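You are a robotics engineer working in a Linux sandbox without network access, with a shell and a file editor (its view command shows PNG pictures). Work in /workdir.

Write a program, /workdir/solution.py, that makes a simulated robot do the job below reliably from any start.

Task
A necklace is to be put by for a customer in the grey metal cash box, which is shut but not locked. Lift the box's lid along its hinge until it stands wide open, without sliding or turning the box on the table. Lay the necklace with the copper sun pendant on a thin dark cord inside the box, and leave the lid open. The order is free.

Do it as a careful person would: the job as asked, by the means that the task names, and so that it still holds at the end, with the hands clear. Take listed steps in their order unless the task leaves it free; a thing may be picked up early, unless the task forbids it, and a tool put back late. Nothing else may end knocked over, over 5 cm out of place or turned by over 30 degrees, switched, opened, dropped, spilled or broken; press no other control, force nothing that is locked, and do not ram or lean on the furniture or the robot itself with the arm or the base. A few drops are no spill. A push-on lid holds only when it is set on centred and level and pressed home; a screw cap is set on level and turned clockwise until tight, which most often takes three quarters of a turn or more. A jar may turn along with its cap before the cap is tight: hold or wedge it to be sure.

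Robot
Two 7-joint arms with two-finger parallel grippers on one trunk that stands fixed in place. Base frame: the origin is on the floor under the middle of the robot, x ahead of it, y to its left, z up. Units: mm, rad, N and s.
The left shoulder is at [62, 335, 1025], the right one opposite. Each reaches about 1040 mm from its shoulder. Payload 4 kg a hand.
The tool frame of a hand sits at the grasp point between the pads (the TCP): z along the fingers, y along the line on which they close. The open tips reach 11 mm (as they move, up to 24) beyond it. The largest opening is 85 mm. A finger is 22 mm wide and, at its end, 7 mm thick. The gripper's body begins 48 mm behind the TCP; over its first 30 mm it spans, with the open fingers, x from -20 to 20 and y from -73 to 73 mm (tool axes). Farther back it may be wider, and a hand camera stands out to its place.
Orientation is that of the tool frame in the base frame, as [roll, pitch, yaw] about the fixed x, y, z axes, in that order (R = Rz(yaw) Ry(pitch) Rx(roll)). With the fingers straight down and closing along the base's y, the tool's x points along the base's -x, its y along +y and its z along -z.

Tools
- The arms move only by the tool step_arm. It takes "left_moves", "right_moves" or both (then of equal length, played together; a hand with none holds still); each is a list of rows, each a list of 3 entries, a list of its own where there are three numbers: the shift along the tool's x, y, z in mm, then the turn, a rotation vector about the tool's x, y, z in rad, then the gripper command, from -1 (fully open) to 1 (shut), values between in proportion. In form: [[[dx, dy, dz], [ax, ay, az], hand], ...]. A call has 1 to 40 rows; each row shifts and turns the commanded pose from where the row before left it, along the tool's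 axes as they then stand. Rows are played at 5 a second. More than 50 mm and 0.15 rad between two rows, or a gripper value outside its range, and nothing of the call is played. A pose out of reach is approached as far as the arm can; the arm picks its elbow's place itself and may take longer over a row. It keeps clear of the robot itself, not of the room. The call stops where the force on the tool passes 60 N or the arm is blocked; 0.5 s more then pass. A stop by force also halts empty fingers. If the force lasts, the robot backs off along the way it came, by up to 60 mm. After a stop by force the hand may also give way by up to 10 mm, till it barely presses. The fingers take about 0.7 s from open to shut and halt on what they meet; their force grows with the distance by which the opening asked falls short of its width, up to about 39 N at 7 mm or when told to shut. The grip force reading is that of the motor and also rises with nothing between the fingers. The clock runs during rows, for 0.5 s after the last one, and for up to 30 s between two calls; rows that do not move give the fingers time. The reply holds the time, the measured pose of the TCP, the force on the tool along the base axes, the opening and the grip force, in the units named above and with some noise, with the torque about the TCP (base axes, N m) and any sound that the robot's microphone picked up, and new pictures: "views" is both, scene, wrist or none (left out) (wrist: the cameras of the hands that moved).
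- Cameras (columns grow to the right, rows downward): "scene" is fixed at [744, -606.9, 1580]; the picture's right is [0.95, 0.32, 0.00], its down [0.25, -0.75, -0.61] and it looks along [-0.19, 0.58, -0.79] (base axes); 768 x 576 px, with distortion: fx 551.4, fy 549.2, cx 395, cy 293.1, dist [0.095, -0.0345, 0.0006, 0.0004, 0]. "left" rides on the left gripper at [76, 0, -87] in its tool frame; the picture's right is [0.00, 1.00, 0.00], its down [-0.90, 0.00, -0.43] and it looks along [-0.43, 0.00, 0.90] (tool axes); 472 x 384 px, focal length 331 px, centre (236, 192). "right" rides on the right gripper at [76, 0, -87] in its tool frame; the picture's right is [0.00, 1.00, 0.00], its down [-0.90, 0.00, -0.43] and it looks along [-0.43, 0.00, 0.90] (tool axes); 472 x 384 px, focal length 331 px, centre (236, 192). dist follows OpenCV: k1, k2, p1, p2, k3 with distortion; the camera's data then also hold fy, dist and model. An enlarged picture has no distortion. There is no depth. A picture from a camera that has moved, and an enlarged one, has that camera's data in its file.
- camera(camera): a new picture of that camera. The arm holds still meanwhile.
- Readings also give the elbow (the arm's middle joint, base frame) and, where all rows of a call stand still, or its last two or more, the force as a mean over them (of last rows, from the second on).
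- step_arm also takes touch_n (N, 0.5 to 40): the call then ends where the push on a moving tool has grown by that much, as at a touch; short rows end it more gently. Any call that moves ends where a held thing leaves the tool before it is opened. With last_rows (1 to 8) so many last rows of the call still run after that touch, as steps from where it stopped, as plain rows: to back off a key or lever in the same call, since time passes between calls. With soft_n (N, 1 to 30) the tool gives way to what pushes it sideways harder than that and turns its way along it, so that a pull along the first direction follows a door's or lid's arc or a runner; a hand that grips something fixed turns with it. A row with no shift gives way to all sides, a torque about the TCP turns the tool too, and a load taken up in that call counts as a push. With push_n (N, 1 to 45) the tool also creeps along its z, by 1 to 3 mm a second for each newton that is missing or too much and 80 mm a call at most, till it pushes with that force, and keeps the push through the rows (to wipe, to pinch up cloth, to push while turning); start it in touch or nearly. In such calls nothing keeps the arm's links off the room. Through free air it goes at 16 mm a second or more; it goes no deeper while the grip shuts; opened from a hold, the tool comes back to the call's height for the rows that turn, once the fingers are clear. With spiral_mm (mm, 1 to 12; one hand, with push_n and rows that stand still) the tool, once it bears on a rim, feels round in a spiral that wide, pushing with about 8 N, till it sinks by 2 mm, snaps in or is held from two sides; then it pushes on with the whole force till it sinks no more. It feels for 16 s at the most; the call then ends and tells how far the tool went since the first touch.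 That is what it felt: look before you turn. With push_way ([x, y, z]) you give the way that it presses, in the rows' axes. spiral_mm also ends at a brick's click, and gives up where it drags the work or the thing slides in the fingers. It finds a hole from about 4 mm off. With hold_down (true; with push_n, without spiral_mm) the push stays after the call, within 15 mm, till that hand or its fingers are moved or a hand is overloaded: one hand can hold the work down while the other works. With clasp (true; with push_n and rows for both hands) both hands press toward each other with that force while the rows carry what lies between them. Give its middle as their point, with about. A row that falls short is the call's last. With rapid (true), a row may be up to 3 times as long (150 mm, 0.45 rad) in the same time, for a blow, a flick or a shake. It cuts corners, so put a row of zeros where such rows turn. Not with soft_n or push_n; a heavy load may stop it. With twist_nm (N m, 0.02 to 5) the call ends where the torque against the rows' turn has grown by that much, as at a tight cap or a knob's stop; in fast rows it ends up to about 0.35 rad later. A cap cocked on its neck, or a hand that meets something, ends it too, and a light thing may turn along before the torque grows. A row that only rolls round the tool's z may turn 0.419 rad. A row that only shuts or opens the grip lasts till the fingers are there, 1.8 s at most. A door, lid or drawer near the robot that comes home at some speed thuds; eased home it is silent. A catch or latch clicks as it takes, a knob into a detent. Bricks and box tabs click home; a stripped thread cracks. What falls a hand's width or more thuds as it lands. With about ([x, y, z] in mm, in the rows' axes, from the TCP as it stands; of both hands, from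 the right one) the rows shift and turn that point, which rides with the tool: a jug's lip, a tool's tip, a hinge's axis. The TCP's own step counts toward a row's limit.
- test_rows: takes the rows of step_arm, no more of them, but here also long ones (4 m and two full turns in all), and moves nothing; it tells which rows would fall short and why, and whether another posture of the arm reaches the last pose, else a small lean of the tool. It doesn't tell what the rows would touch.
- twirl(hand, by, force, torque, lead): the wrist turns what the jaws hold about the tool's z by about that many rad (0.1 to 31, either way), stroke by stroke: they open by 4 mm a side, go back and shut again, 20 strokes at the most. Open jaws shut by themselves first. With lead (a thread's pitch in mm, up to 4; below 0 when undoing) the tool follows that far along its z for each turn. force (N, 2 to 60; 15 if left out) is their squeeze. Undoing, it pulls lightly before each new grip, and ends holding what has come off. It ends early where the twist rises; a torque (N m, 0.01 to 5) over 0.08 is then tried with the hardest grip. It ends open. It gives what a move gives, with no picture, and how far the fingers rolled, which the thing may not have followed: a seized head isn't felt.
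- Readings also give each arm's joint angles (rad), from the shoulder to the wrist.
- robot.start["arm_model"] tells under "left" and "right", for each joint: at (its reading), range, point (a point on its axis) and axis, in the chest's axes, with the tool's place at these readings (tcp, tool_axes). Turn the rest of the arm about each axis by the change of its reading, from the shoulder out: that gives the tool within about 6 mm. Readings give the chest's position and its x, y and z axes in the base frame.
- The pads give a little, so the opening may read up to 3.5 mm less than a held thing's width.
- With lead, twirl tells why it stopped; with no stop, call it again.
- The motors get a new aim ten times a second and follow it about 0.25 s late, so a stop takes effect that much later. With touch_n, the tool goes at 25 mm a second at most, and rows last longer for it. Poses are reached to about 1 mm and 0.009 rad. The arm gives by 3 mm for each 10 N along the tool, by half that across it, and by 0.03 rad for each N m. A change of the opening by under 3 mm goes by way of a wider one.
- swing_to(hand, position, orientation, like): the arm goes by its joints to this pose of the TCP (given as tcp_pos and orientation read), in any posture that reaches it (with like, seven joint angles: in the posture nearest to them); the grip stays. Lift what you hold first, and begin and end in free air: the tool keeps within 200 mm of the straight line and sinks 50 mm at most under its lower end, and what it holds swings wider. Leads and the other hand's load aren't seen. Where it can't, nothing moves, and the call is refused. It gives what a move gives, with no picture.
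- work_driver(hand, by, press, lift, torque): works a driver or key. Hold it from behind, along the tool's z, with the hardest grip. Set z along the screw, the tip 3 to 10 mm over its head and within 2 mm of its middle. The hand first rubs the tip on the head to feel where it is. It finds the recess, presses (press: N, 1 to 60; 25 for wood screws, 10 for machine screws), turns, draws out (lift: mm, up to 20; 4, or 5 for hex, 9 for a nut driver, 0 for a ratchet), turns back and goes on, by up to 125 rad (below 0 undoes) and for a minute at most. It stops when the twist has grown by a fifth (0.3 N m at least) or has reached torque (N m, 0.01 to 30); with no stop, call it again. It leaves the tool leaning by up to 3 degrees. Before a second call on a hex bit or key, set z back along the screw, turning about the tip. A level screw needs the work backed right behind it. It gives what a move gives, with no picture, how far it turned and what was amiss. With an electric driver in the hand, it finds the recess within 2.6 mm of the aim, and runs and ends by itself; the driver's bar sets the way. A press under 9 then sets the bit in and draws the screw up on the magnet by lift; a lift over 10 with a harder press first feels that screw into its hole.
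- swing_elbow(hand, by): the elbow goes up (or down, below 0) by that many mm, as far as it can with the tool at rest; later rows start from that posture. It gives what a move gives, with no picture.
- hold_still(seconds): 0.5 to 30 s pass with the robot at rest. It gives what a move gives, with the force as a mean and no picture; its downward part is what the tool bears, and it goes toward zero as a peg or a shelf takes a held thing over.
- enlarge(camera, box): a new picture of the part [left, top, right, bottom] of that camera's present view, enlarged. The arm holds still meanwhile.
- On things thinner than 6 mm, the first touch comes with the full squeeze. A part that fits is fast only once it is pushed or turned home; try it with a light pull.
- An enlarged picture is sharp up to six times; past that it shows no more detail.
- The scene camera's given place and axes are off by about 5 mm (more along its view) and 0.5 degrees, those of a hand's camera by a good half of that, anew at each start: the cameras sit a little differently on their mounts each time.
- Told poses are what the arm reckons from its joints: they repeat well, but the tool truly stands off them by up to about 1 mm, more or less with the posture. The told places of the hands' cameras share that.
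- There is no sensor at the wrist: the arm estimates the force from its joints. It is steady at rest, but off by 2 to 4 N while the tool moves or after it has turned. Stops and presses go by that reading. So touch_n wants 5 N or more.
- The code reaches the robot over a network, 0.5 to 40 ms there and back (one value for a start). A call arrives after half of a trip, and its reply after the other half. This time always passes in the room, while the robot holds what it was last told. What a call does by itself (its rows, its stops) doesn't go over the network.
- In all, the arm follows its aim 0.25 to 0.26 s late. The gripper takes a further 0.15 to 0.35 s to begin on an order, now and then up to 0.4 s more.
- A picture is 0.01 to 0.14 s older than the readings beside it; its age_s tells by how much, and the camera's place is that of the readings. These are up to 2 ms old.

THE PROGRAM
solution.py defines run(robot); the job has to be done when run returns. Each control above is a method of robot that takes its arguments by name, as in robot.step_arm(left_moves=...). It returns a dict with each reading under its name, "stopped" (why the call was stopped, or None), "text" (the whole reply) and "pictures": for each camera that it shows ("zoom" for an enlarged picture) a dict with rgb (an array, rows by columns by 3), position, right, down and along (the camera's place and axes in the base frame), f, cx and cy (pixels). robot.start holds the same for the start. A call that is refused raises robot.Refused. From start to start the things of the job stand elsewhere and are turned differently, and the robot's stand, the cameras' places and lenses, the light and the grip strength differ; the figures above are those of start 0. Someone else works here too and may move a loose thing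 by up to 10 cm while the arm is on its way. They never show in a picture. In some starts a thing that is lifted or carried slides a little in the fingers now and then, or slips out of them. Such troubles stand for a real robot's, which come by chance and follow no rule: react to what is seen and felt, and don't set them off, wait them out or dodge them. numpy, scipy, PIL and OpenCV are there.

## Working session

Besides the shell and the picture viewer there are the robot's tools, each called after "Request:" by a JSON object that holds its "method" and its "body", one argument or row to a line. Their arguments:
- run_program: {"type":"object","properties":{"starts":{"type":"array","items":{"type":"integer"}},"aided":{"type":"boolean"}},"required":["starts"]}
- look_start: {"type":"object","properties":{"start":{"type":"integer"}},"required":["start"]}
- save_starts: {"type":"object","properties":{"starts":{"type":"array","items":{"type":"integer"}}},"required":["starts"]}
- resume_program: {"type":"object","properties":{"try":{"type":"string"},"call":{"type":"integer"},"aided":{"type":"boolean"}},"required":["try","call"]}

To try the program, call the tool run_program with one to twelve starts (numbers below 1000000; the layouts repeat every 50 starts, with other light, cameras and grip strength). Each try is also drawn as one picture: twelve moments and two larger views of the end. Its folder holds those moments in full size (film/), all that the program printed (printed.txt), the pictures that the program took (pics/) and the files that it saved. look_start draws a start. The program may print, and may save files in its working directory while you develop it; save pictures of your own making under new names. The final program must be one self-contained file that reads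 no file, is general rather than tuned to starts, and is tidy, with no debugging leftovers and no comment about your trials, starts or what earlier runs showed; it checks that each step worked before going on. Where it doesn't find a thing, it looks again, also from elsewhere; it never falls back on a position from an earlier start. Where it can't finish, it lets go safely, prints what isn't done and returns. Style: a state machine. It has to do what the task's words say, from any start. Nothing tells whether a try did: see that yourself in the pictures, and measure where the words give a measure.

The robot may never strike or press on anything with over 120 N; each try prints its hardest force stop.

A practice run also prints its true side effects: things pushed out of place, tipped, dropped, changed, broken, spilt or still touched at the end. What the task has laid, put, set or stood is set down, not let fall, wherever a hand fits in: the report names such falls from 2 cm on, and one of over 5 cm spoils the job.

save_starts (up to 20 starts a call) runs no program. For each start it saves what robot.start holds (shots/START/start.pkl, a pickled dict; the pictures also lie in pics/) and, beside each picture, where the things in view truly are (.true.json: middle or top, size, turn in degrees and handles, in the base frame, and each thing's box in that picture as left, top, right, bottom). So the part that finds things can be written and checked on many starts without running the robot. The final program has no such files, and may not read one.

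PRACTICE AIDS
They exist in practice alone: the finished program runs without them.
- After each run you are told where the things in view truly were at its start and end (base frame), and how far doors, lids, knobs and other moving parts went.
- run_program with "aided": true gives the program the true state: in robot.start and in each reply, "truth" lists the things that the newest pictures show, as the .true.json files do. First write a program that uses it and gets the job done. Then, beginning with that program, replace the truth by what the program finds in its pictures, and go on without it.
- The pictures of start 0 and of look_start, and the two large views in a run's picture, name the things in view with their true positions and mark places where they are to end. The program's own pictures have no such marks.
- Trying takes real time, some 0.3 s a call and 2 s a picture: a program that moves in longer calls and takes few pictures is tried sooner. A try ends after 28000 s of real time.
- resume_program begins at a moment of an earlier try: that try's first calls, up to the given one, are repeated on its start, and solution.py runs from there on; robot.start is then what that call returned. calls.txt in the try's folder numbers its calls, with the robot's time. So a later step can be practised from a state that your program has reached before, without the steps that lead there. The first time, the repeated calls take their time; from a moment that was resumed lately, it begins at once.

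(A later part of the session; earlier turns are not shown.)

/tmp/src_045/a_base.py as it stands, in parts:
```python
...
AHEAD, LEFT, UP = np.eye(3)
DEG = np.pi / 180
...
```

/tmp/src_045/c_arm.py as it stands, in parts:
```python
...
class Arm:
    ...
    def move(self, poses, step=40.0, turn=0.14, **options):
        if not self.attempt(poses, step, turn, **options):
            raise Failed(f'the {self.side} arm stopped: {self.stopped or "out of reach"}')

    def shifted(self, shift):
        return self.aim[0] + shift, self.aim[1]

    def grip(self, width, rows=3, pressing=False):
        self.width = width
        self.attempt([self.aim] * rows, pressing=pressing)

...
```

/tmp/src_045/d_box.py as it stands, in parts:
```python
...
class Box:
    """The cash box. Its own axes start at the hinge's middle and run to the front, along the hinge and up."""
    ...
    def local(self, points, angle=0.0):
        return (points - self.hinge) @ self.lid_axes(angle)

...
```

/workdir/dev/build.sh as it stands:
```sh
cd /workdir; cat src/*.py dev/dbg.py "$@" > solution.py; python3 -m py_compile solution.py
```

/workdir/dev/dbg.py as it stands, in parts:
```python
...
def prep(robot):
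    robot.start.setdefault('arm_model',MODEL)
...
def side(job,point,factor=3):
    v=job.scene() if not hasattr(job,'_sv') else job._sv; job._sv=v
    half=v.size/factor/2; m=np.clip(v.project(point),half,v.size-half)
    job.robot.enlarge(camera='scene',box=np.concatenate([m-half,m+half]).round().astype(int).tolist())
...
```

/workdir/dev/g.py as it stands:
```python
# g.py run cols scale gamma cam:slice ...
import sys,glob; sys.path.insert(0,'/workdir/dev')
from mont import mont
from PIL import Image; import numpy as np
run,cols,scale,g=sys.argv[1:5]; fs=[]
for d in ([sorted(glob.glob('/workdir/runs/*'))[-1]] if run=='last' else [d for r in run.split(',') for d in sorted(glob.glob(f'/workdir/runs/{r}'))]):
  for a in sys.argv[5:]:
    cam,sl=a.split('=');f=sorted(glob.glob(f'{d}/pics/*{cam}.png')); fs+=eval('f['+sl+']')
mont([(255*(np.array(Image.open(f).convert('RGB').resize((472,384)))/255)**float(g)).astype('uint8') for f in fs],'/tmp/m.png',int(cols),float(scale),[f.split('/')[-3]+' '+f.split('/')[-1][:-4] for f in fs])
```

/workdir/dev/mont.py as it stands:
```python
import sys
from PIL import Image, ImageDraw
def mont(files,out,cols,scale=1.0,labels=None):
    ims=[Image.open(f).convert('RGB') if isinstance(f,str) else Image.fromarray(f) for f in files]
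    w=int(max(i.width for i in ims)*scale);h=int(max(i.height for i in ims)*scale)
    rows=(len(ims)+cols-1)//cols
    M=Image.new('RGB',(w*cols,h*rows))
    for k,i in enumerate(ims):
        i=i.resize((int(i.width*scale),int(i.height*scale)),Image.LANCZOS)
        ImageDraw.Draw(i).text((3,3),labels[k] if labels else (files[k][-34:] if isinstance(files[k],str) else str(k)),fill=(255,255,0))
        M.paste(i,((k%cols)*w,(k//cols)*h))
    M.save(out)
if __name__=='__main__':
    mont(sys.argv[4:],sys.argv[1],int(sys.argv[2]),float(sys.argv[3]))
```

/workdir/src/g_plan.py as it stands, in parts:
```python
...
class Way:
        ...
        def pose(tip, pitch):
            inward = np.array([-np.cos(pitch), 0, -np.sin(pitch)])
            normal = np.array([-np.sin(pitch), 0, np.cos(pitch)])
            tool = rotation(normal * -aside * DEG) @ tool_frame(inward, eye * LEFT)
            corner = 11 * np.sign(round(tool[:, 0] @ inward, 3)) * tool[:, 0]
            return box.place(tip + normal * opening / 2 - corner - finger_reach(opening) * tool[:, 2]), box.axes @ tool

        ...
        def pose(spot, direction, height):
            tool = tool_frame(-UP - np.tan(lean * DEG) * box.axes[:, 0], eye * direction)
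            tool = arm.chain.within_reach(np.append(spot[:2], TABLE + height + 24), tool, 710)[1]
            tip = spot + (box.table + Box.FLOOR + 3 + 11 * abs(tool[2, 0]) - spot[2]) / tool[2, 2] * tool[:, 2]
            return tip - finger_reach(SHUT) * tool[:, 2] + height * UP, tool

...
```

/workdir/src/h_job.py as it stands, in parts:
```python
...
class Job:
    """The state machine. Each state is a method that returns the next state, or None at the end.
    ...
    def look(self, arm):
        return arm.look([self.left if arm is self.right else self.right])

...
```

Request:
{"method": "run_program", "body": {
  "starts": [12,1014,2016,3017,4018,5019,6020,7021,8022,9023]
}}

```text
start 12: the program ran to its end; ended at 134 s after 89 calls; force stops 0; side effects: none; picture: runs/047_start12/film.png
truly, at the start (base frame, mm): lid of the cash box middle [752.0, -252.0, 828.0], turned to -0.0 degrees (shut 0.0, open 100.0); copper sun necklace middle [791.0, 284.0, 753.0], turned -90.0 degrees; cash box middle [751.0, -256.0, 777.0], turned -11.0 degrees; turquoise shell pendant middle [680.0, 82.0, 757.0], turned -90.0 degrees; drop charm middle [677.0, 113.0, 756.0], turned -90.0 degrees; green stone pendant middle [681.0, 135.0, 759.0], turned -90.0 degrees; dolphin charm middle [686.0, 103.0, 756.0], turned -90.0 degrees; malachite sun pendant middle [685.0, 28.0, 758.0], turned -90.0 degrees; shell charm middle [702.0, 98.0, 756.0], turned -90.0 degrees; cash box key middle [745.0, -323.0, 785.0], turned to 90.0 degrees (shut 0.0, open 90.0); linen liner middle [702.0, 100.0, 753.0], turned -90.0 degrees; lapis sun pendant middle [685.0, -27.0, 758.0], turned -90.0 degrees; seahorse charm middle [709.0, 108.0, 758.0], turned -90.0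 degrees; copper sun charm middle [716.0, 85.0, 758.0], turned -90.0 degrees; linen liner middle [702.0, -2.0, 754.0], turned -90.0 degrees; lapis pendant middle [722.0, 132.0, 758.0], turned -90.0 degrees
truly, at the end (base frame, mm): lid of the cash box middle [772.0, -140.0, 878.0], turned to 100.0 degrees (shut 0.0, open 100.0); copper sun necklace middle [741.0, -261.0, 757.0], turned -66.0 degrees; open cash box top [751.0, -250.0, 753.0], turned -11.0 degrees; cash box middle [750.0, -254.0, 777.0], turned -11.0 degrees; cash box key middle [745.0, -321.0, 785.0], turned to 90.0 degrees (shut 0.0, open 90.0); beaded ring earring middle [684.0, 328.0, 752.0], turned -90.0 degrees; beaded ring earring middle [683.0, 355.0, 752.0], turned -90.0 degrees; wire heart earring middle [734.0, 318.0, 753.0], turned -90.0 degrees; wire heart earring middle [733.0, 353.0, 752.0], turned -90.0 degrees; fluted hoop earring middle [686.0, 410.0, 751.0], turned -90.0 degrees; rose quartz earring middle [743.0, 405.0, 754.0], turned -90.0 degrees; oval hoop earring middle [788.0, 328.0, 752.0], turned -90.0 degrees; oval hoop earring middle [791.0, 309.0, 752.0], turned -90.0 degrees; large hoop earring middle [791.0, 363.0, 751.0], turned -90.0 degrees; fluted hoop earring middle [688.0, 441.0, 751.0], turned -90.0 degrees; large hoop earring middle [792.0, 387.0, 751.0], turned -90.0 degrees
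truly, parts that move: lid of the cash box turns from 0 (shut) to 100 (open) degrees: -0 at the start, -0 to 100 on the way, 100 at the end; cash box key turns from 0 (shut) to 90 (open) degrees: 90 at the start, 90 to 90 on the way, 90 at the end
   box [751.7, -250.5, 750.6, 4.5] 0.0 0.93
   near handle 0.75 0.75 0.44
   box [750.9, -247.2, 748.9, 4.5] 100.0 0.91
   necklace 1.85 2.43 [748.3, 275.7, 751.5]
   again 2.33 [747.0, 276.3, 751.5] -1.0
   touch [0.36, 0.75, 5.37]
   lifted 2.8
   lifted 2.4
   over 1.2 100.0 0.89
   hang [0.36, 0.35, 0.38] [-80.0, -5.0, -75.0]
   box [751.6, -247.2, 749.1, 4.5] 100.0 0.93
   inside 0.71 37.0 [0.0, 0.0, 0.0, 0.0, 0.05, 0.29, 0.74, 0.91, 0.93, 0.89, 0.43, 0.07, 0.0, 0.0, 0.0] [2.4, 307.4, 307.2, 310.8, 308.1]

start 1014: the program ran to its end; ended at 134 s after 89 calls; force stops 0; side effects: none; picture: runs/047_start1014/film.png
truly, at the start (base frame, mm): lid of the cash box middle [751.0, -465.0, 828.0], turned to -0.0 degrees (shut 0.0, open 100.0); copper sun necklace middle [791.0, 234.0, 753.0], turned -90.0 degrees; cash box middle [750.0, -461.0, 777.0], turned -173.0 degrees; cash box key middle [735.0, -396.0, 785.0], turned to 90.0 degrees (shut 0.0, open 90.0); turquoise shell pendant middle [680.0, 32.0, 757.0], turned -90.0 degrees; malachite sun pendant middle [685.0, -22.0, 758.0], turned -90.0 degrees; lapis sun pendant middle [685.0, -77.0, 758.0], turned -90.0 degrees; dolphin charm middle [686.0, 53.0, 756.0], turned -90.0 degrees; green stone pendant middle [681.0, 85.0, 759.0], turned -90.0 degrees; linen liner middle [702.0, -52.0, 754.0], turned -90.0 degrees; shell charm middle [702.0, 48.0, 756.0], turned -90.0 degrees; linen liner middle [702.0, 50.0, 753.0], turned -90.0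 degrees
truly, at the end (base frame, mm): lid of the cash box middle [764.0, -577.0, 878.0], turned to 100.0 degrees (shut 0.0, open 100.0); copper sun necklace middle [742.0, -442.0, 757.0], turned -98.0 degrees; open cash box top [751.0, -467.0, 753.0], turned -173.0 degrees; cash box middle [751.0, -462.0, 777.0], turned -173.0 degrees; cash box key middle [736.0, -396.0, 785.0], turned to 90.0 degrees (shut 0.0, open 90.0); beaded ring earring middle [683.0, 305.0, 752.0], turned -90.0 degrees; fluted hoop earring middle [686.0, 360.0, 751.0], turned -90.0 degrees; rose quartz earring middle [743.0, 355.0, 754.0], turned -90.0 degrees; wire heart earring middle [733.0, 303.0, 752.0], turned -90.0 degrees; beaded ring earring middle [684.0, 278.0, 752.0], turned -90.0 degrees; fluted hoop earring middle [688.0, 392.0, 751.0], turned -90.0 degrees; wire heart earring middle [734.0, 268.0, 753.0], turned -90.0 degrees; rose quartz earring middle [736.0, 409.0, 754.0], turned -90.0 degrees; large hoop earring middle [792.0, 337.0, 751.0], turned -90.0 degrees; large hoop earring middle [790.0, 313.0, 751.0], turned -90.0 degrees; oval hoop earring middle [788.0, 278.0, 752.0], turned -90.0 degrees
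truly, parts that move: lid of the cash box turns from 0 (shut) to 100 (open) degrees: -0 at the start, -0 to 100 on the way, 100 at the end; cash box key turns from 0 (shut) to 90 (open) degrees: 90 at the start, 90 to 90 on the way, 90 at the end
   box [752.1, -464.4, 750.1, 1.7] 0.0 0.87
   near handle 0.75 0.75 0.29
   box [752.3, -467.1, 748.4, 1.7] 100.0 0.86
   necklace 2.45 2.52 [748.3, 224.1, 751.5]
   again 2.5 [747.4, 225.1, 751.5] -1.0
   touch [-0.05, -0.37, 5.97]
   lifted 2.8
   lifted 2.8
   over 1.01 100.0 0.9
   hang [0.45, 0.39, 0.42] [-77.5, -2.5, -82.5]
   box [752.4, -467.3, 748.5, 1.7] 100.0 0.86
   inside 0.6 37.0 [0.0, 0.0, 0.03, 0.21, 0.63, 0.76, 0.77, 0.71, 0.37, 0.08, 0.01, 0.0, 0.0, 0.01, 0.02] [1.8, 315.4]

start 2016: the program ran to its end; ended at 131 s after 79 calls; force stops 0; side effects: none; picture: runs/047_start2016/film.png
truly, at the start (base frame, mm): lid of the cash box middle [719.0, -333.0, 828.0], turned to -0.0 degrees (shut 0.0, open 100.0); copper sun necklace middle [741.0, 284.0, 753.0], turned -90.0 degrees; cash box middle [715.0, -333.0, 777.0], turned -93.0 degrees; cash box key middle [648.0, -336.0, 785.0], turned to 90.0 degrees (shut 0.0, open 90.0); turquoise shell pendant middle [630.0, 82.0, 757.0], turned -90.0 degrees; malachite sun pendant middle [635.0, 28.0, 758.0], turned -90.0 degrees; drop charm middle [627.0, 113.0, 756.0], turned -90.0 degrees; dolphin charm middle [636.0, 103.0, 756.0], turned -90.0 degrees; green stone pendant middle [631.0, 135.0, 759.0], turned -90.0 degrees; shell charm middle [652.0, 98.0, 756.0], turned -90.0 degrees; seahorse charm middle [659.0, 108.0, 758.0], turned -90.0 degrees; linen liner middle [652.0, 100.0, 753.0], turned -90.0 degrees; copper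 sun charm middle [666.0, 85.0, 758.0], turned -90.0 degrees; lapis sun pendant middle [635.0, -27.0, 758.0], turned -90.0 degrees; fish bead middle [676.0, 62.0, 757.0], turned -90.0 degrees; linen liner middle [652.0, -2.0, 754.0], turned -90.0 degrees
truly, at the end (base frame, mm): lid of the cash box middle [831.0, -339.0, 878.0], turned to 100.0 degrees (shut 0.0, open 100.0); copper sun necklace middle [688.0, -340.0, 757.0], turned -17.0 degrees; open cash box top [720.0, -333.0, 753.0], turned -93.0 degrees; cash box middle [716.0, -333.0, 777.0], turned -93.0 degrees; cash box key middle [648.0, -336.0, 785.0], turned to 90.0 degrees (shut 0.0, open 90.0); wire heart earring middle [684.0, 318.0, 753.0], turned -90.0 degrees; wire heart earring middle [683.0, 353.0, 752.0], turned -90.0 degrees; oval hoop earring middle [738.0, 328.0, 752.0], turned -90.0 degrees; beaded ring earring middle [634.0, 328.0, 752.0], turned -90.0 degrees; oval hoop earring middle [741.0, 309.0, 752.0], turned -90.0 degrees; rose quartz earring middle [693.0, 405.0, 754.0], turned -90.0 degrees; large hoop earring middle [741.0, 363.0, 751.0], turned -90.0 degrees; beaded ring earring middle [633.0, 355.0, 752.0], turned -90.0 degrees; large hoop earring middle [742.0, 387.0, 751.0], turned -90.0 degrees; oblong hoop earring middle [773.0, 329.0, 751.0], turned -90.0 degrees; oblong hoop earring middle [776.0, 314.0, 751.0], turned -90.0 degrees
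truly, parts that move: lid of the cash box turns from 0 (shut) to 100 (open) degrees: -0 at the start, -0 to 100 on the way, 100 at the end; cash box key turns from 0 (shut) to 90 (open) degrees: 90 at the start, 90 to 90 on the way, 90 at the end
   box [721.7, -332.5, 751.6, 3.1] 0.0 0.91
   near lip 1.7 0.76 0.68
   box [723.6, -332.9, 750.0, 3.1] 100.0 0.84
   necklace 2.2 2.45 [698.0, 276.2, 751.5]
   again 2.4 [697.2, 275.6, 751.5] -1.0
   touch [-0.99, -0.47, 5.97]
   lifted 2.9
   lifted 2.5
   over 0.36 100.0 0.83
   hang [0.45, 0.45, 0.46] [-102.5, 0.0, -35.0]
   box [723.9, -332.6, 750.0, 3.1] 100.0 0.82
   inside 0.57 36.0 [0.05, 0.07, 0.13, 0.34, 0.55, 0.47, 0.39, 0.29, 0.22, 0.09, 0.02, 0.01, 0.02, 0.05, 0.07] [0.85]

start 3017: the program ran to its end; ended at 156 s after 101 calls; force stops 0; side effects: sun cord was dropped, not set down; copper sun necklace was let fall 6 cm into its place; picture: runs/047_start3017/film.png
truly, at the start (base frame, mm): lid of the cash box middle [729.0, -231.0, 828.0], turned to -0.0 degrees (shut 0.0, open 100.0); copper sun necklace middle [791.0, 284.0, 753.0], turned -90.0 degrees; cash box middle [726.0, -230.0, 777.0], turned -106.0 degrees; green stone pendant middle [681.0, 135.0, 759.0], turned -90.0 degrees; drop charm middle [677.0, 113.0, 756.0], turned -90.0 degrees; turquoise shell pendant middle [680.0, 82.0, 757.0], turned -90.0 degrees; dolphin charm middle [686.0, 103.0, 756.0], turned -90.0 degrees; copper bangle middle [697.0, 200.0, 756.0], turned -90.0 degrees; shell charm middle [702.0, 98.0, 756.0], turned -90.0 degrees; linen liner middle [702.0, 100.0, 753.0], turned -90.0 degrees; seahorse charm middle [709.0, 108.0, 758.0], turned -90.0 degrees; linen liner middle [702.0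, 202.0, 754.0], turned -90.0 degrees; lapis pendant middle [722.0, 132.0, 758.0], turned -90.0 degrees; malachite sun pendant middle [685.0, 28.0, 758.0], turned -90.0 degrees; copper sun charm middle [716.0, 85.0, 758.0], turned -90.0 degrees; fish bead middle [726.0, 62.0, 757.0], turned -90.0 degrees
truly, at the end (base frame, mm): lid of the cash box middle [838.0, -261.0, 878.0], turned to 100.0 degrees (shut 0.0, open 100.0); copper sun necklace middle [729.0, -225.0, 757.0], turned -39.0 degrees; open cash box top [731.0, -231.0, 753.0], turned -106.0 degrees; cash box middle [726.0, -230.0, 777.0], turned -106.0 degrees; cash box key middle [660.0, -219.0, 785.0], turned to 90.0 degrees (shut 0.0, open 90.0); beaded ring earring middle [684.0, 328.0, 752.0], turned -90.0 degrees; beaded ring earring middle [683.0, 355.0, 752.0], turned -90.0 degrees; wire heart earring middle [734.0, 318.0, 753.0], turned -90.0 degrees; wire heart earring middle [733.0, 353.0, 752.0], turned -90.0 degrees; fluted hoop earring middle [686.0, 410.0, 751.0], turned -90.0 degrees; rose quartz earring middle [743.0, 405.0, 754.0], turned -90.0 degrees; oval hoop earring middle [788.0, 328.0, 752.0], turned -90.0 degrees; lapis sun pendant middle [685.0, -27.0, 758.0], turned -90.0 degrees; oval hoop earring middle [791.0, 309.0, 752.0], turned -90.0 degrees; fluted hoop earring middle [688.0, 441.0, 751.0], turned -90.0 degrees; large hoop earring middle [791.0, 363.0, 751.0], turned -90.0 degrees
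truly, parts that move: lid of the cash box turns from 0 (shut) to 100 (open) degrees: -0 at the start, -0 to 100 on the way, 100 at the end; cash box key turns from 0 (shut) to 90 (open) degrees: 90 at the start, 90 to 90 on the way, 90 at the end
   box [731.0, -231.6, 750.7, 2.9] 0.0 0.93
   near lip 1.2 0.78 0.26
   box [733.4, -231.7, 748.8, 2.9] 100.0 0.89
   necklace 1.44 2.36 [750.4, 276.9, 751.5]
   again 2.08 [748.4, 276.4, 751.5] -1.0
   touch [-0.33, -0.71, 6.07]
   lifted 2.7
   lifted 2.7
   over 1.3 100.0 0.82
   hang [0.38, 0.38, 0.44] [-100.0, -2.5, -45.0]
   box [733.8, -230.5, 749.0, 2.9] 100.0 0.86
   inside 0.52 31.0 [0.0, 0.0, 0.0, 0.01, 0.04, 0.09, 0.11, 0.08, 0.05, 0.02, 0.01, 0.01, 0.0, 0.0, 0.0] [7.4, 229.0, 21.4]
   seat 2.3
   seat 2.3
   box [733.4, -231.8, 748.8, 2.9] 100.0 0.89
   inside 0.57 35.0 [0.0, 0.0, 0.0, 0.03, 0.21, 0.75, 0.9, 0.92, 0.9, 0.64, 0.21, 0.03, 0.0, 0.0, 0.0] [1.9, 269.1]

start 4018: the program ran to its end; ended at 131 s after 87 calls; force stops 0; side effects: none; picture: runs/047_start4018/film.png
truly, at the start (base frame, mm): lid of the cash box middle [697.0, -327.0, 828.0], turned to -0.0 degrees (shut 0.0, open 100.0); copper sun necklace middle [741.0, 284.0, 753.0], turned -90.0 degrees; cash box middle [700.0, -325.0, 777.0], turned 119.0 degrees; lapis sun pendant middle [635.0, -27.0, 758.0], turned -90.0 degrees; malachite sun pendant middle [635.0, 28.0, 758.0], turned -90.0 degrees; linen liner middle [652.0, -2.0, 754.0], turned -90.0 degrees; turquoise shell pendant middle [630.0, 82.0, 757.0], turned -90.0 degrees; garnet sun pendant middle [675.0, 0.0, 758.0], turned -90.0 degrees; dolphin charm middle [636.0, 103.0, 756.0], turned -90.0 degrees; drop charm middle [627.0, 113.0, 756.0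], turned -90.0 degrees; fish bead middle [676.0, 62.0, 757.0], turned -90.0 degrees; shell charm middle [652.0, 98.0, 756.0], turned -90.0 degrees; copper sun charm middle [666.0, 85.0, 758.0], turned -90.0 degrees; linen liner middle [652.0, 100.0, 753.0], turned -90.0 degrees; green stone pendant middle [631.0, 135.0, 759.0], turned -90.0 degrees; seahorse charm middle [659.0, 108.0, 758.0], turned -90.0 degrees
truly, at the end (base frame, mm): lid of the cash box middle [600.0, -382.0, 878.0], turned to 100.0 degrees (shut 0.0, open 100.0); copper sun necklace middle [682.0, -320.0, 757.0], turned -119.0 degrees; open cash box top [696.0, -327.0, 753.0], turned 120.0 degrees; cash box middle [700.0, -325.0, 777.0], turned 120.0 degrees; cash box key middle [755.0, -286.0, 785.0], turned to 90.0 degrees (shut 0.0, open 90.0); wire heart earring middle [684.0, 318.0, 753.0], turned -90.0 degrees; wire heart earring middle [683.0, 353.0, 752.0], turned -90.0 degrees; oval hoop earring middle [738.0, 328.0, 752.0], turned -90.0 degrees; beaded ring earring middle [634.0, 328.0, 752.0], turned -90.0 degrees; rose quartz earring middle [693.0, 405.0, 754.0], turned -90.0 degrees; oval hoop earring middle [741.0, 309.0, 752.0], turned -90.0 degrees; beaded ring earring middle [633.0, 355.0, 752.0], turned -90.0 degrees; jewellery brush middle [890.0, -290.0, 767.0], turned -90.0 degrees; large hoop earring middle [741.0, 363.0, 751.0], turned -90.0 degrees; large hoop earring middle [742.0, 387.0, 751.0], turned -90.0 degrees; oblong hoop earring middle [773.0, 329.0, 751.0], turned -90.0 degrees
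truly, parts that move: lid of the cash box turns from 0 (shut) to 100 (open) degrees: -0 at the start, -0 to 100 on the way, 100 at the end; cash box key turns from 0 (shut) to 90 (open) degrees: 90 at the start, 90 to 90 on the way, 90 at the end
   box [696.8, -325.8, 750.6, 0.5] 0.0 0.92
   near handle 0.35 0.83 0.89
   box [695.1, -326.0, 748.9, 0.5] 100.0 0.77
   necklace 1.67 2.39 [695.3, 274.3, 751.5]
   again 2.29 [696.4, 275.6, 751.5] -1.0
   touch [0.52, -0.07, 6.17]
   lifted 2.9
   lifted 2.9
   over 1.75 100.0 0.79
   hang [0.38, 0.37, 0.45] [-102.5, -2.5, -35.0]
   box [695.0, -326.1, 749.0, 0.5] 100.0 0.79
   inside 0.7 33.0 [0.02, 0.03, 0.03, 0.07, 0.29, 0.54, 0.61, 0.56, 0.36, 0.13, 0.07, 0.08, 0.06, 0.01, 0.0] [1.2, 24.6]

start 5019: the program ran to its end; ended at 170 s after 86 calls; force stops 0; side effects: none; picture: runs/047_start5019/film.png
truly, at the start (base frame, mm): lid of the cash box middle [624.0, -358.0, 828.0], turned to -0.0 degrees (shut 0.0, open 100.0); copper sun necklace middle [691.0, 284.0, 753.0], turned -90.0 degrees; cash box middle [620.0, -358.0, 777.0], turned -94.0 degrees; cash box key middle [553.0, -361.0, 785.0], turned to 90.0 degrees (shut 0.0, open 90.0); turquoise shell pendant middle [580.0, 82.0, 757.0], turned -90.0 degrees; malachite sun pendant middle [585.0, 28.0, 758.0], turned -90.0 degrees; drop charm middle [577.0, 113.0, 756.0], turned -90.0 degrees; dolphin charm middle [586.0, 103.0, 756.0], turned -90.0 degrees; green stone pendant middle [581.0, 135.0, 759.0], turned -90.0 degrees; shell charm middle [602.0, 98.0, 756.0], turned -90.0 degrees; seahorse charm middle [609.0, 108.0, 758.0], turned -90.0 degrees; copper sun charm middle [616.0, 85.0, 758.0], turned -90.0 degrees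; linen liner middle [602.0, 100.0, 753.0], turned -90.0 degrees; fish bead middle [626.0, 62.0, 757.0], turned -90.0 degrees; lapis pendant middle [622.0, 132.0, 758.0], turned -90.0 degrees; enamel charm middle [641.0, 78.0, 756.0], turned -90.0 degrees
truly, at the end (base frame, mm): lid of the cash box middle [737.0, -365.0, 878.0], turned to 100.0 degrees (shut 0.0, open 100.0); copper sun necklace middle [593.0, -363.0, 757.0], turned -17.0 degrees; open cash box top [626.0, -358.0, 753.0], turned -94.0 degrees; cash box middle [621.0, -358.0, 777.0], turned -94.0 degrees; cash box key middle [554.0, -361.0, 785.0], turned to 90.0 degrees (shut 0.0, open 90.0); oval hoop earring middle [688.0, 328.0, 752.0], turned -90.0 degrees; oval hoop earring middle [691.0, 309.0, 752.0], turned -90.0 degrees; large hoop earring middle [691.0, 363.0, 751.0], turned -90.0 degrees; oblong hoop earring middle [723.0, 329.0, 751.0], turned -90.0 degrees; thick hoop earring middle [726.0, 360.0, 752.0], turned -90.0 degrees; oblong hoop earring middle [726.0, 314.0, 751.0], turned -90.0 degrees; wire heart earring middle [634.0, 318.0, 753.0], turned -90.0 degrees; thick hoop earring middle [719.0, 380.0, 752.0], turned -90.0 degrees; large hoop earring middle [692.0, 387.0, 751.0], turned -90.0 degrees; wire heart earring middle [633.0, 353.0, 752.0], turned -90.0 degrees; round hoop earring middle [751.0, 358.0, 752.0], turned -90.0 degrees
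truly, parts that move: lid of the cash box turns from 0 (shut) to 100 (open) degrees: -0 at the start, -0 to 100 on the way, 100 at the end; cash box key turns from 0 (shut) to 90 (open) degrees: 90 at the start, 90 to 90 on the way, 90 at the end
   box [624.3, -357.0, 750.4, 3.1] 0.0 0.91
   near lip 1.95 0.51 0.21
   box [627.3, -356.5, 748.4, 3.1] 100.0 0.81
   necklace 2.17 2.49 [649.3, 275.8, 751.5]
   again 2.38 [649.1, 275.3, 751.5] -1.0
   touch [0.72, -1.03, 6.37]
   lifted 2.7
   lifted 2.7
   over 0.47 100.0 0.83
   hang [0.45, 0.4, 0.45] [-95.0, 0.0, -50.0]
   box [627.1, -356.8, 748.4, 3.1] 100.0 0.84
   inside 0.57 35.0 [0.0, 0.0, 0.05, 0.32, 0.77, 0.88, 0.85, 0.66, 0.29, 0.08, 0.01, 0.0, 0.0, 0.02, 0.06] [1.7]

start 6020: the program ran to its end; ended at 133 s after 87 calls; force stops 0; side effects: none; picture: runs/047_start6020/film.png
truly, at the start (base frame, mm): lid of the cash box middle [706.0, -408.0, 828.0], turned to -0.0 degrees (shut 0.0, open 100.0); copper sun necklace middle [741.0, 284.0, 753.0], turned -90.0 degrees; cash box middle [709.0, -409.0, 777.0], turned 58.0 degrees; cash box key middle [770.0, -439.0, 785.0], turned to 90.0 degrees (shut 0.0, open 90.0)
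truly, at the end (base frame, mm): lid of the cash box middle [609.0, -349.0, 878.0], turned to 100.0 degrees (shut 0.0, open 100.0); copper sun necklace middle [684.0, -407.0, 757.0], turned -47.0 degrees; open cash box top [704.0, -408.0, 753.0], turned 58.0 degrees; cash box middle [708.0, -410.0, 777.0], turned 58.0 degrees; cash box key middle [769.0, -439.0, 785.0], turned to 90.0 degrees (shut 0.0, open 90.0); wire heart earring middle [684.0, 318.0, 753.0], turned -90.0 degrees; wire heart earring middle [683.0, 353.0, 752.0], turned -90.0 degrees; oval hoop earring middle [738.0, 328.0, 752.0], turned -90.0 degrees; oval hoop earring middle [741.0, 309.0, 752.0], turned -90.0 degrees; beaded ring earring middle [634.0, 328.0, 752.0], turned -90.0 degrees; rose quartz earring middle [693.0, 405.0, 754.0], turned -90.0 degrees; large hoop earring middle [740.0, 363.0, 751.0], turned -90.0 degrees; beaded ring earring middle [633.0, 355.0, 752.0], turned -90.0 degrees; garnet wrapped pendant middle [876.0, -491.0, 754.0], turned -90.0 degrees; fluted hoop earring middle [636.0, 410.0, 751.0], turned -90.0 degrees; rose quartz wrapped pendant middle [870.0, -520.0, 754.0], turned -90.0 degrees
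truly, parts that move: lid of the cash box turns from 0 (shut) to 100 (open) degrees: -0 at the start, -0 to 100 on the way, 100 at the end; cash box key turns from 0 (shut) to 90 (open) degrees: 90 at the start, 90 to 90 on the way, 90 at the end
   box [707.8, -406.4, 751.5, 5.7] 0.0 0.94
   near handle 1.2 0.88 2.02
   box [705.1, -406.7, 749.1, 5.7] 100.0 0.84
   necklace 1.7 2.42 [698.5, 274.9, 751.5]
   again 2.26 [697.7, 275.2, 751.5] -1.0
   touch [-0.11, -0.52, 6.57]
   lifted 2.8
   lifted 2.8
   over 0.96 100.0 0.86
   hang [0.42, 0.43, 0.45] [-102.5, -2.5, -42.5]
   box [705.2, -406.7, 749.3, 5.7] 100.0 0.85
   inside 0.63 37.0 [0.02, 0.0, 0.0, 0.02, 0.21, 0.64, 0.91, 0.96, 0.86, 0.57, 0.23, 0.03, 0.0, 0.01, 0.03] [1.3, 326.0, 332.8]

start 7021: the program ran to its end; ended at 126 s after 81 calls; force stops 0; side effects: none; picture: runs/047_start7021/film.png
truly, at the start (base frame, mm): lid of the cash box middle [677.0, -264.0, 828.0], turned to -0.0 degrees (shut 0.0, open 100.0); copper sun necklace middle [741.0, 334.0, 753.0], turned -90.0 degrees; cash box middle [674.0, -265.0, 777.0], turned -75.0 degrees; cash box key middle [610.0, -290.0, 785.0], turned to 90.0 degrees (shut 0.0, open 90.0); turquoise shell pendant middle [630.0, 132.0, 757.0], turned -90.0 degrees; drop charm middle [627.0, 163.0, 756.0], turned -90.0 degrees; green stone pendant middle [631.0, 185.0, 759.0], turned -90.0 degrees; dolphin charm middle [636.0, 153.0, 756.0], turned -90.0 degrees; malachite sun pendant middle [635.0, 78.0, 758.0], turned -90.0 degrees; shell charm middle [652.0, 148.0, 756.0], turned -90.0 degrees; linen liner middle [652.0, 150.0, 753.0], turned -90.0 degrees; lapis sun pendant middle [635.0, 23.0, 758.0], turned -90.0 degrees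; seahorse charm middle [659.0, 158.0, 758.0], turned -90.0 degrees; copper sun charm middle [666.0, 135.0, 758.0], turned -90.0 degrees; linen liner middle [652.0, 48.0, 754.0], turned -90.0 degrees; fish bead middle [676.0, 112.0, 757.0], turned -90.0 degrees
truly, at the end (base frame, mm): lid of the cash box middle [786.0, -234.0, 878.0], turned to 100.0 degrees (shut 0.0, open 100.0); copper sun necklace middle [679.0, -248.0, 757.0], turned -132.0 degrees; open cash box top [679.0, -264.0, 753.0], turned -75.0 degrees; cash box middle [675.0, -265.0, 777.0], turned -75.0 degrees; cash box key middle [612.0, -290.0, 785.0], turned to 90.0 degrees (shut 0.0, open 90.0); wide plain copper ring middle [727.0, 251.0, 765.0], turned -90.0 degrees; wire heart earring middle [684.0, 368.0, 753.0], turned -90.0 degrees; jasper copper ring middle [740.0, 275.0, 757.0], turned -90.0 degrees; oval hoop earring middle [741.0, 359.0, 752.0], turned -90.0 degrees; oval hoop earring middle [738.0, 378.0, 752.0], turned -90.0 degrees; beaded ring earring middle [634.0, 378.0, 752.0], turned -90.0 degrees; wire heart earring middle [683.0, 403.0, 752.0], turned -90.0 degrees; copper bangle middle [647.0, 250.0, 756.0], turned -90.0 degrees; carnelian copper ring middle [788.0, 263.0, 766.0], turned -91.0 degrees; linen liner middle [652.0, 252.0, 754.0], turned -90.0 degrees; amethyst copper ring middle [747.0, 248.0, 757.0], turned -90.0 degrees
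truly, parts that move: lid of the cash box turns from 0 (shut) to 100 (open) degrees: -0 at the start, -0 to 100 on the way, 100 at the end; cash box key turns from 0 (shut) to 90 (open) degrees: 90 at the start, 90 to 90 on the way, 90 at the end
   box [678.3, -266.5, 751.0, 3.4] 0.0 0.94
   near lip 1.7 0.82 0.13
   box [681.6, -265.5, 748.7, 3.4] 100.0 0.82
   necklace 2.41 2.52 [695.5, 326.4, 751.5]
   again 2.5 [696.3, 324.7, 751.5] -1.0
   touch [-0.71, 0.99, 5.87]
   lifted 2.8
   lifted 2.8
   over 1.52 100.0 0.83
   hang [0.46, 0.46, 0.49] [-100.0, -2.5, -42.5]
   box [681.5, -265.7, 748.8, 3.4] 100.0 0.84
   inside 0.51 37.0 [0.03, 0.23, 0.62, 0.89, 0.91, 0.91, 0.85, 0.73, 0.35, 0.08, 0.0, 0.0, 0.0, 0.0, 0.0] [3.0, 25.5]

start 8022: the program ran to its end; ended at 134 s after 84 calls; force stops 0; side effects: none; picture: runs/047_start8022/film.png
truly, at the start (base frame, mm): lid of the cash box middle [689.0, -320.0, 828.0], turned to -0.0 degrees (shut 0.0, open 100.0); copper sun necklace middle [741.0, 284.0, 753.0], turned -90.0 degrees; cash box middle [688.0, -317.0, 777.0], turned -167.0 degrees; cash box key middle [666.0, -253.0, 785.0], turned to 90.0 degrees (shut 0.0, open 90.0)
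truly, at the end (base frame, mm): lid of the cash box middle [713.0, -433.0, 878.0], turned to 100.0 degrees (shut 0.0, open 100.0); copper sun necklace middle [677.0, -309.0, 757.0], turned -95.0 degrees; open cash box top [688.0, -324.0, 753.0], turned -167.0 degrees; cash box middle [687.0, -320.0, 777.0], turned -167.0 degrees; cash box key middle [665.0, -256.0, 785.0], turned to 90.0 degrees (shut 0.0, open 90.0); wire heart earring middle [684.0, 318.0, 753.0], turned -90.0 degrees; wire heart earring middle [683.0, 353.0, 752.0], turned -90.0 degrees; oval hoop earring middle [738.0, 328.0, 752.0], turned -90.0 degrees; oval hoop earring middle [741.0, 309.0, 752.0], turned -90.0 degrees; beaded ring earring middle [634.0, 328.0, 752.0], turned -90.0 degrees; rose quartz earring middle [693.0, 405.0, 754.0], turned -90.0 degrees; large hoop earring middle [740.0, 363.0, 751.0], turned -90.0 degrees; beaded ring earring middle [633.0, 355.0, 752.0], turned -90.0 degrees; large hoop earring middle [742.0, 387.0, 751.0], turned -90.0 degrees; oblong hoop earring middle [773.0, 329.0, 751.0], turned -90.0 degrees; oblong hoop earring middle [776.0, 314.0, 751.0], turned -90.0 degrees
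truly, parts that move: lid of the cash box turns from 0 (shut) to 100 (open) degrees: -0 at the start, -0 to 100 on the way, 100 at the end; cash box key turns from 0 (shut) to 90 (open) degrees: 90 at the start, 90 to 90 on the way, 90 at the end
   box [687.7, -320.2, 751.6, 1.8] 0.0 0.93
   near handle 0.5 0.85 0.1
   box [687.1, -325.5, 749.8, 1.8] 100.0 0.9
   necklace 1.22 2.31 [699.2, 274.8, 751.5]
   again 1.97 [697.8, 275.2, 751.5] -1.0
   touch [0.39, -1.27, 6.07]
   lifted 2.3
   lifted 2.3
   over 0.34 100.0 0.86
   hang [0.33, 0.32, 0.39] [-105.0, -5.0, -37.5]
   box [686.8, -325.2, 750.0, 1.8] 100.0 0.9
   inside 0.58 35.0 [0.86, 0.56, 0.12, 0.0, 0.0, 0.0, 0.0, 0.01, 0.02, 0.02, 0.03, 0.03, 0.05, 0.04, 0.03] [4.2, 27.4]

start 9023: the program ran to its end; ended at 152 s after 88 calls; force stops 0; side effects: none; picture: runs/047_start9023/film.png
truly, at the start (base frame, mm): lid of the cash box middle [772.0, -343.0, 828.0], turned to -0.0 degrees (shut 0.0, open 100.0); copper sun necklace middle [791.0, 284.0, 753.0], turned -90.0 degrees; cash box middle [775.0, -342.0, 777.0], turned 108.0 degrees; turquoise shell pendant middle [680.0, 82.0, 757.0], turned -90.0 degrees; malachite sun pendant middle [685.0, 28.0, 758.0], turned -90.0 degrees; lapis sun pendant middle [685.0, -27.0, 758.0], turned -90.0 degrees; green stone pendant middle [681.0, 135.0, 759.0], turned -90.0 degrees; dolphin charm middle [686.0, 103.0, 756.0], turned -90.0 degrees; linen liner middle [702.0, -2.0, 754.0], turned -90.0 degrees; shell charm middle [702.0, 98.0, 756.0], turned -90.0 degrees; linen liner middle [702.0, 100.0, 753.0], turned -90.0 degrees; seahorse charm middle [709.0, 108.0, 758.0], turned -90.0 degrees
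truly, at the end (base frame, mm): lid of the cash box middle [664.0, -376.0, 878.0], turned to 100.0 degrees (shut 0.0, open 100.0); copper sun necklace middle [765.0, -327.0, 757.0], turned -125.0 degrees; open cash box top [770.0, -343.0, 753.0], turned 108.0 degrees; cash box middle [775.0, -341.0, 777.0], turned 108.0 degrees; cash box key middle [837.0, -315.0, 785.0], turned to 90.0 degrees (shut 0.0, open 90.0); jewellery brush middle [940.0, -290.0, 767.0], turned -90.0 degrees; turquoise wrapped pendant middle [922.0, -372.0, 754.0], turned -90.0 degrees; copper bangle middle [697.0, 200.0, 756.0], turned -90.0 degrees; linen liner middle [702.0, 203.0, 754.0], turned -90.0 degrees; water jug middle [1010.0, -435.0, 822.0], turned 110.0 degrees; wire heart earring middle [800.0, 445.0, 752.0], turned -90.0 degrees; round hoop earring middle [846.0, 376.0, 752.0], turned -90.0 degrees; carnelian copper ring middle [838.0, 213.0, 766.0], turned -91.0 degrees; triangle hoop earring middle [856.0, 326.0, 751.0], turned -90.0 degrees; triangle hoop earring middle [856.0, 300.0, 751.0], turned -90.0 degrees; linen liner middle [811.0, 203.0, 754.0], turned -90.0 degrees
truly, parts that move: lid of the cash box turns from 0 (shut) to 100 (open) degrees: -0 at the start, -0 to 100 on the way, 100 at the end; cash box key turns from 0 (shut) to 90 (open) degrees: 90 at the start, 90 to 90 on the way, 90 at the end
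   box [772.0, -343.3, 751.9, 0.3] 0.0 0.93
   near handle 1.61 0.89 0.75
   box [769.0, -343.6, 749.1, 0.3] 100.0 0.78
   necklace 1.21 2.29 [747.0, 274.9, 751.5]
   again 1.96 [747.4, 275.0, 751.5] -1.0
   touch [0.87, -0.42, 5.97]
   lifted 2.7
   lifted 2.7
   over 0.56 100.0 0.79
   hang [0.38, 0.36, 0.47] [-97.5, -2.5, -47.5]
   box [769.0, -343.6, 749.2, 0.3] 100.0 0.83
   inside 0.48 36.0 [0.16, 0.22, 0.3, 0.37, 0.48, 0.53, 0.51, 0.52, 0.41, 0.25, 0.13, 0.04, 0.01, 0.0, 0.0] [5.4, 331.4, 10.3]
```

```bash
cd /workdir; python3 dev/g.py 047_start3017 4 0.8 0.6 right=6:12 zoom=1:3 zoom=4: ; sed -n 45,101p runs/047_start3017/calls.txt | tr '\n' ';'; ls runs/047_start3017/film
```

```text
45 72.6 s step_arm;46 74.8 s step_arm;47 77.7 s step_arm;48 83.4 s step_arm;49 83.4 s camera;50 85.0 s step_arm;51 92.8 s swing_to;52 93.5 s step_arm;53 94.4 s step_arm;54 94.4 s camera;55 95.2 s enlarge;56 95.9 s step_arm;57 97.2 s step_arm;58 97.2 s camera;59 97.3 s enlarge;60 98.6 s step_arm;61 98.6 s camera;62 98.6 s enlarge;63 99.5 s step_arm;64 106.3 s swing_to;65 107.0 s step_arm;66 107.9 s step_arm;67 112.0 s step_arm;68 116.5 s step_arm;69 118.2 s step_arm;70 121.6 s step_arm;71 122.4 s step_arm;72 124.1 s step_arm;73 124.1 s camera;74 126.1 s step_arm;75 126.1 s camera;76 127.4 s step_arm;77 127.4 s test_rows;78 129.5 s step_arm;79 130.4 s step_arm;80 130.5 s camera;81 133.0 s step_arm;82 134.9 s step_arm;83 137.2 s step_arm;84 138.9 s step_arm;85 139.0 s camera;86 139.0 s enlarge;87 142.2 s step_arm;88 142.2 s enlarge;89 143.7 s step_arm;90 146.1 s step_arm;91 146.8 s step_arm;92 148.4 s step_arm;93 150.2 s step_arm;94 150.2 s camera;95 152.3 s step_arm;96 152.3 s camera;97 153.4 s step_arm;98 153.4 s test_rows;99 155.5 s step_arm;100 156.4 s step_arm;101 156.4 s camera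;00_0s.png
01_7s.png
02_29s.png
03_41s.png
04_53s.png
05_63s.png
06_83s.png
07_99s.png
08_112s.png
09_126s.png
10_147s.png
11_156s.png
```

View /tmp/m.png

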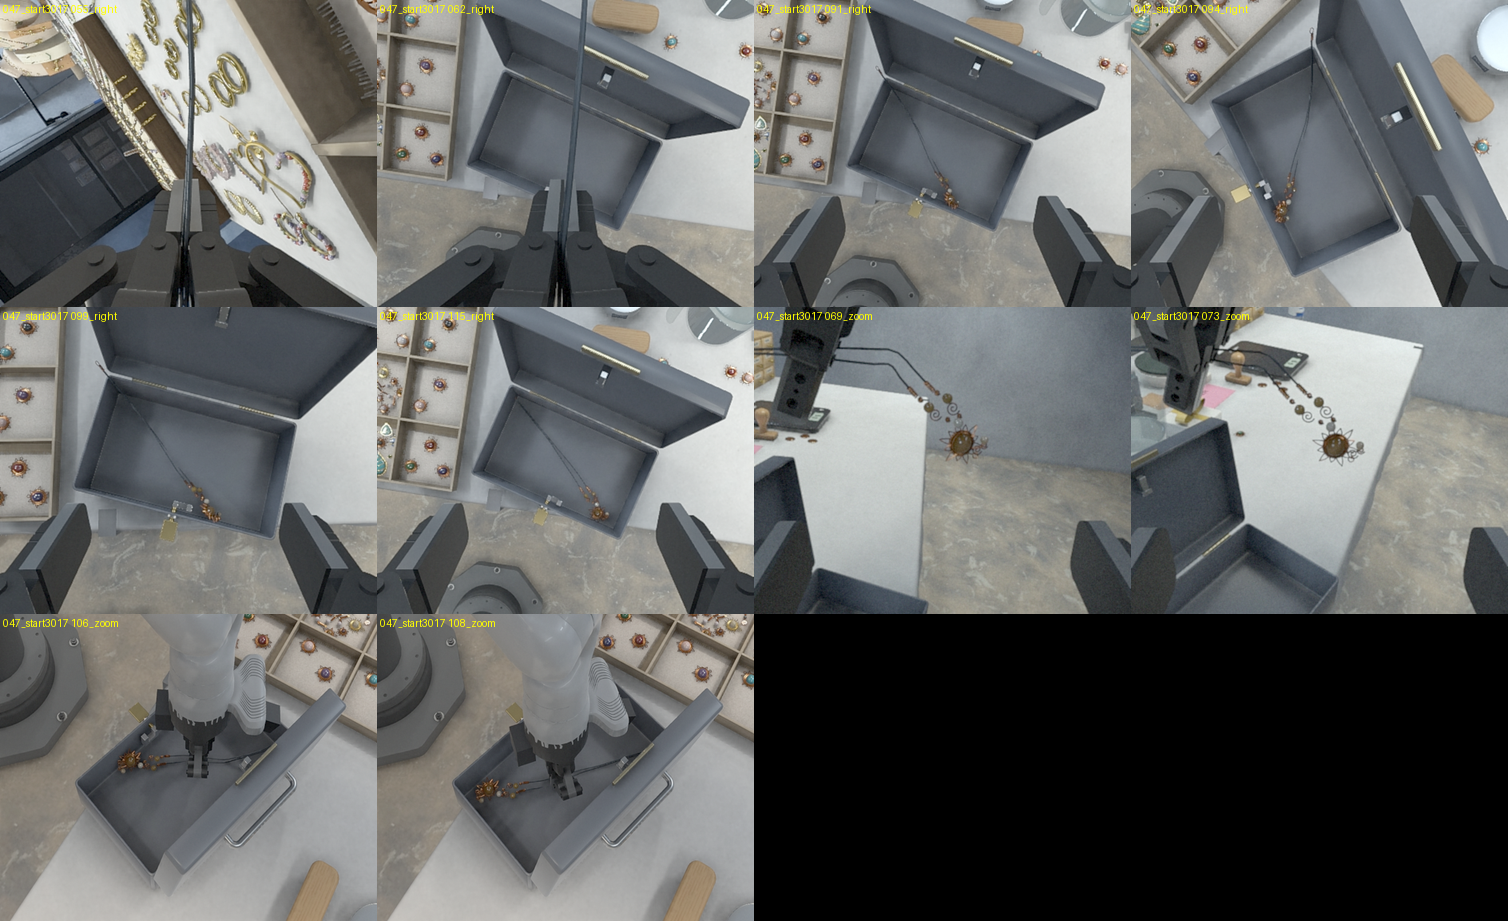

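```bash
cd /workdir; cat > dev/x5.py <<'EOF'
def run(robot):
    prep(robot); j=Job(robot); R=j.right; R.width=0; b=Box(733.4,-231.7,749,164*DEG)
    print(b.local(R.pose[0]),(b.axes.T@R.pose[1]).round(2).tolist())
    side(j,b.middle+40*UP,3)
    R.grip(20.0); side(j,b.middle+40*UP,3); R.look()
    for k in range(3):
        R.move([R.shifted(25*UP)],step=25); side(j,b.middle+40*UP,3); R.look()
EOF
sh dev/build.sh dev/x5.py
```

```text
(no output)
```

Request:
{"method": "resume_program", "body": {
  "try": "047_start3017",
  "call": 68
}}

```text
start 3017: the program ran to its end; ended at 121 s after 16 calls; force stops 0; side effects: none; picture: runs/048_start3017/film.png
truly, at the start (base frame, mm): lid of the cash box middle [729.0, -231.0, 828.0], turned to -0.0 degrees (shut 0.0, open 100.0); copper sun necklace middle [791.0, 284.0, 753.0], turned -90.0 degrees; cash box middle [726.0, -230.0, 777.0], turned -106.0 degrees; green stone pendant middle [681.0, 135.0, 759.0], turned -90.0 degrees; drop charm middle [677.0, 113.0, 756.0], turned -90.0 degrees; turquoise shell pendant middle [680.0, 82.0, 757.0], turned -90.0 degrees; dolphin charm middle [686.0, 103.0, 756.0], turned -90.0 degrees; copper bangle middle [697.0, 200.0, 756.0], turned -90.0 degrees; shell charm middle [702.0, 98.0, 756.0], turned -90.0 degrees; linen liner middle [702.0, 100.0, 753.0], turned -90.0 degrees; seahorse charm middle [709.0, 108.0, 758.0], turned -90.0 degrees; linen liner middle [702.0, 202.0, 754.0], turned -90.0 degrees; lapis pendant middle [722.0, 132.0, 758.0], turned -90.0 degrees; malachite sun pendant middle [685.0, 28.0, 758.0], turned -90.0 degrees; copper sun charm middle [716.0, 85.0, 758.0], turned -90.0 degrees; fish bead middle [726.0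, 62.0, 757.0], turned -90.0 degrees
truly, at the end (base frame, mm): lid of the cash box middle [838.0, -261.0, 878.0], turned to 100.0 degrees (shut 0.0, open 100.0); copper sun necklace middle [751.0, -226.0, 781.0], turned -31.0 degrees; open cash box top [731.0, -231.0, 753.0], turned -106.0 degrees; cash box middle [726.0, -230.0, 777.0], turned -106.0 degrees; cash box key middle [660.0, -219.0, 785.0], turned to 90.0 degrees (shut 0.0, open 90.0); jewellery brush middle [940.0, -290.0, 767.0], turned -90.0 degrees; lapis sun pendant middle [685.0, -27.0, 758.0], turned -90.0 degrees; turquoise wrapped pendant middle [922.0, -373.0, 754.0], turned -90.0 degrees; garnet sun pendant middle [725.0, 0.0, 758.0], turned -90.0 degrees; linen liner middle [702.0, -2.0, 754.0], turned -90.0 degrees; linen liner middle [811.0, -2.0, 754.0], turned -90.0 degrees; amethyst sun pendant middle [829.0, 0.0, 758.0], turned -90.0 degrees; malachite sun pendant middle [685.0, 28.0, 758.0], turned -90.0 degrees; rose quartz sun pendant middle [789.0, 29.0, 758.0], turned -90.0 degrees; beaded ring earring middle [684.0, 328.0, 752.0], turned -90.0 degrees; beaded ring earring middle [683.0, 355.0, 752.0], turned -90.0 degrees
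truly, parts that move: lid of the cash box turns from 0 (shut) to 100 (open) degrees: -0 at the start, -0 to 100 on the way, 100 at the end; cash box key turns from 0 (shut) to 90 (open) degrees: 90 at the start, 90 to 90 on the way, 90 at the end
[ 77.4   6.6 -22.1] [[-0.34, -0.93, -0.15], [-0.85, 0.37, -0.38], [0.4, -0.0, -0.91]]
```

```bash
cd /workdir; python3 dev/g.py last 5 0.8 0.6 zoom=: right=-5:
```

```text
(no output)
```

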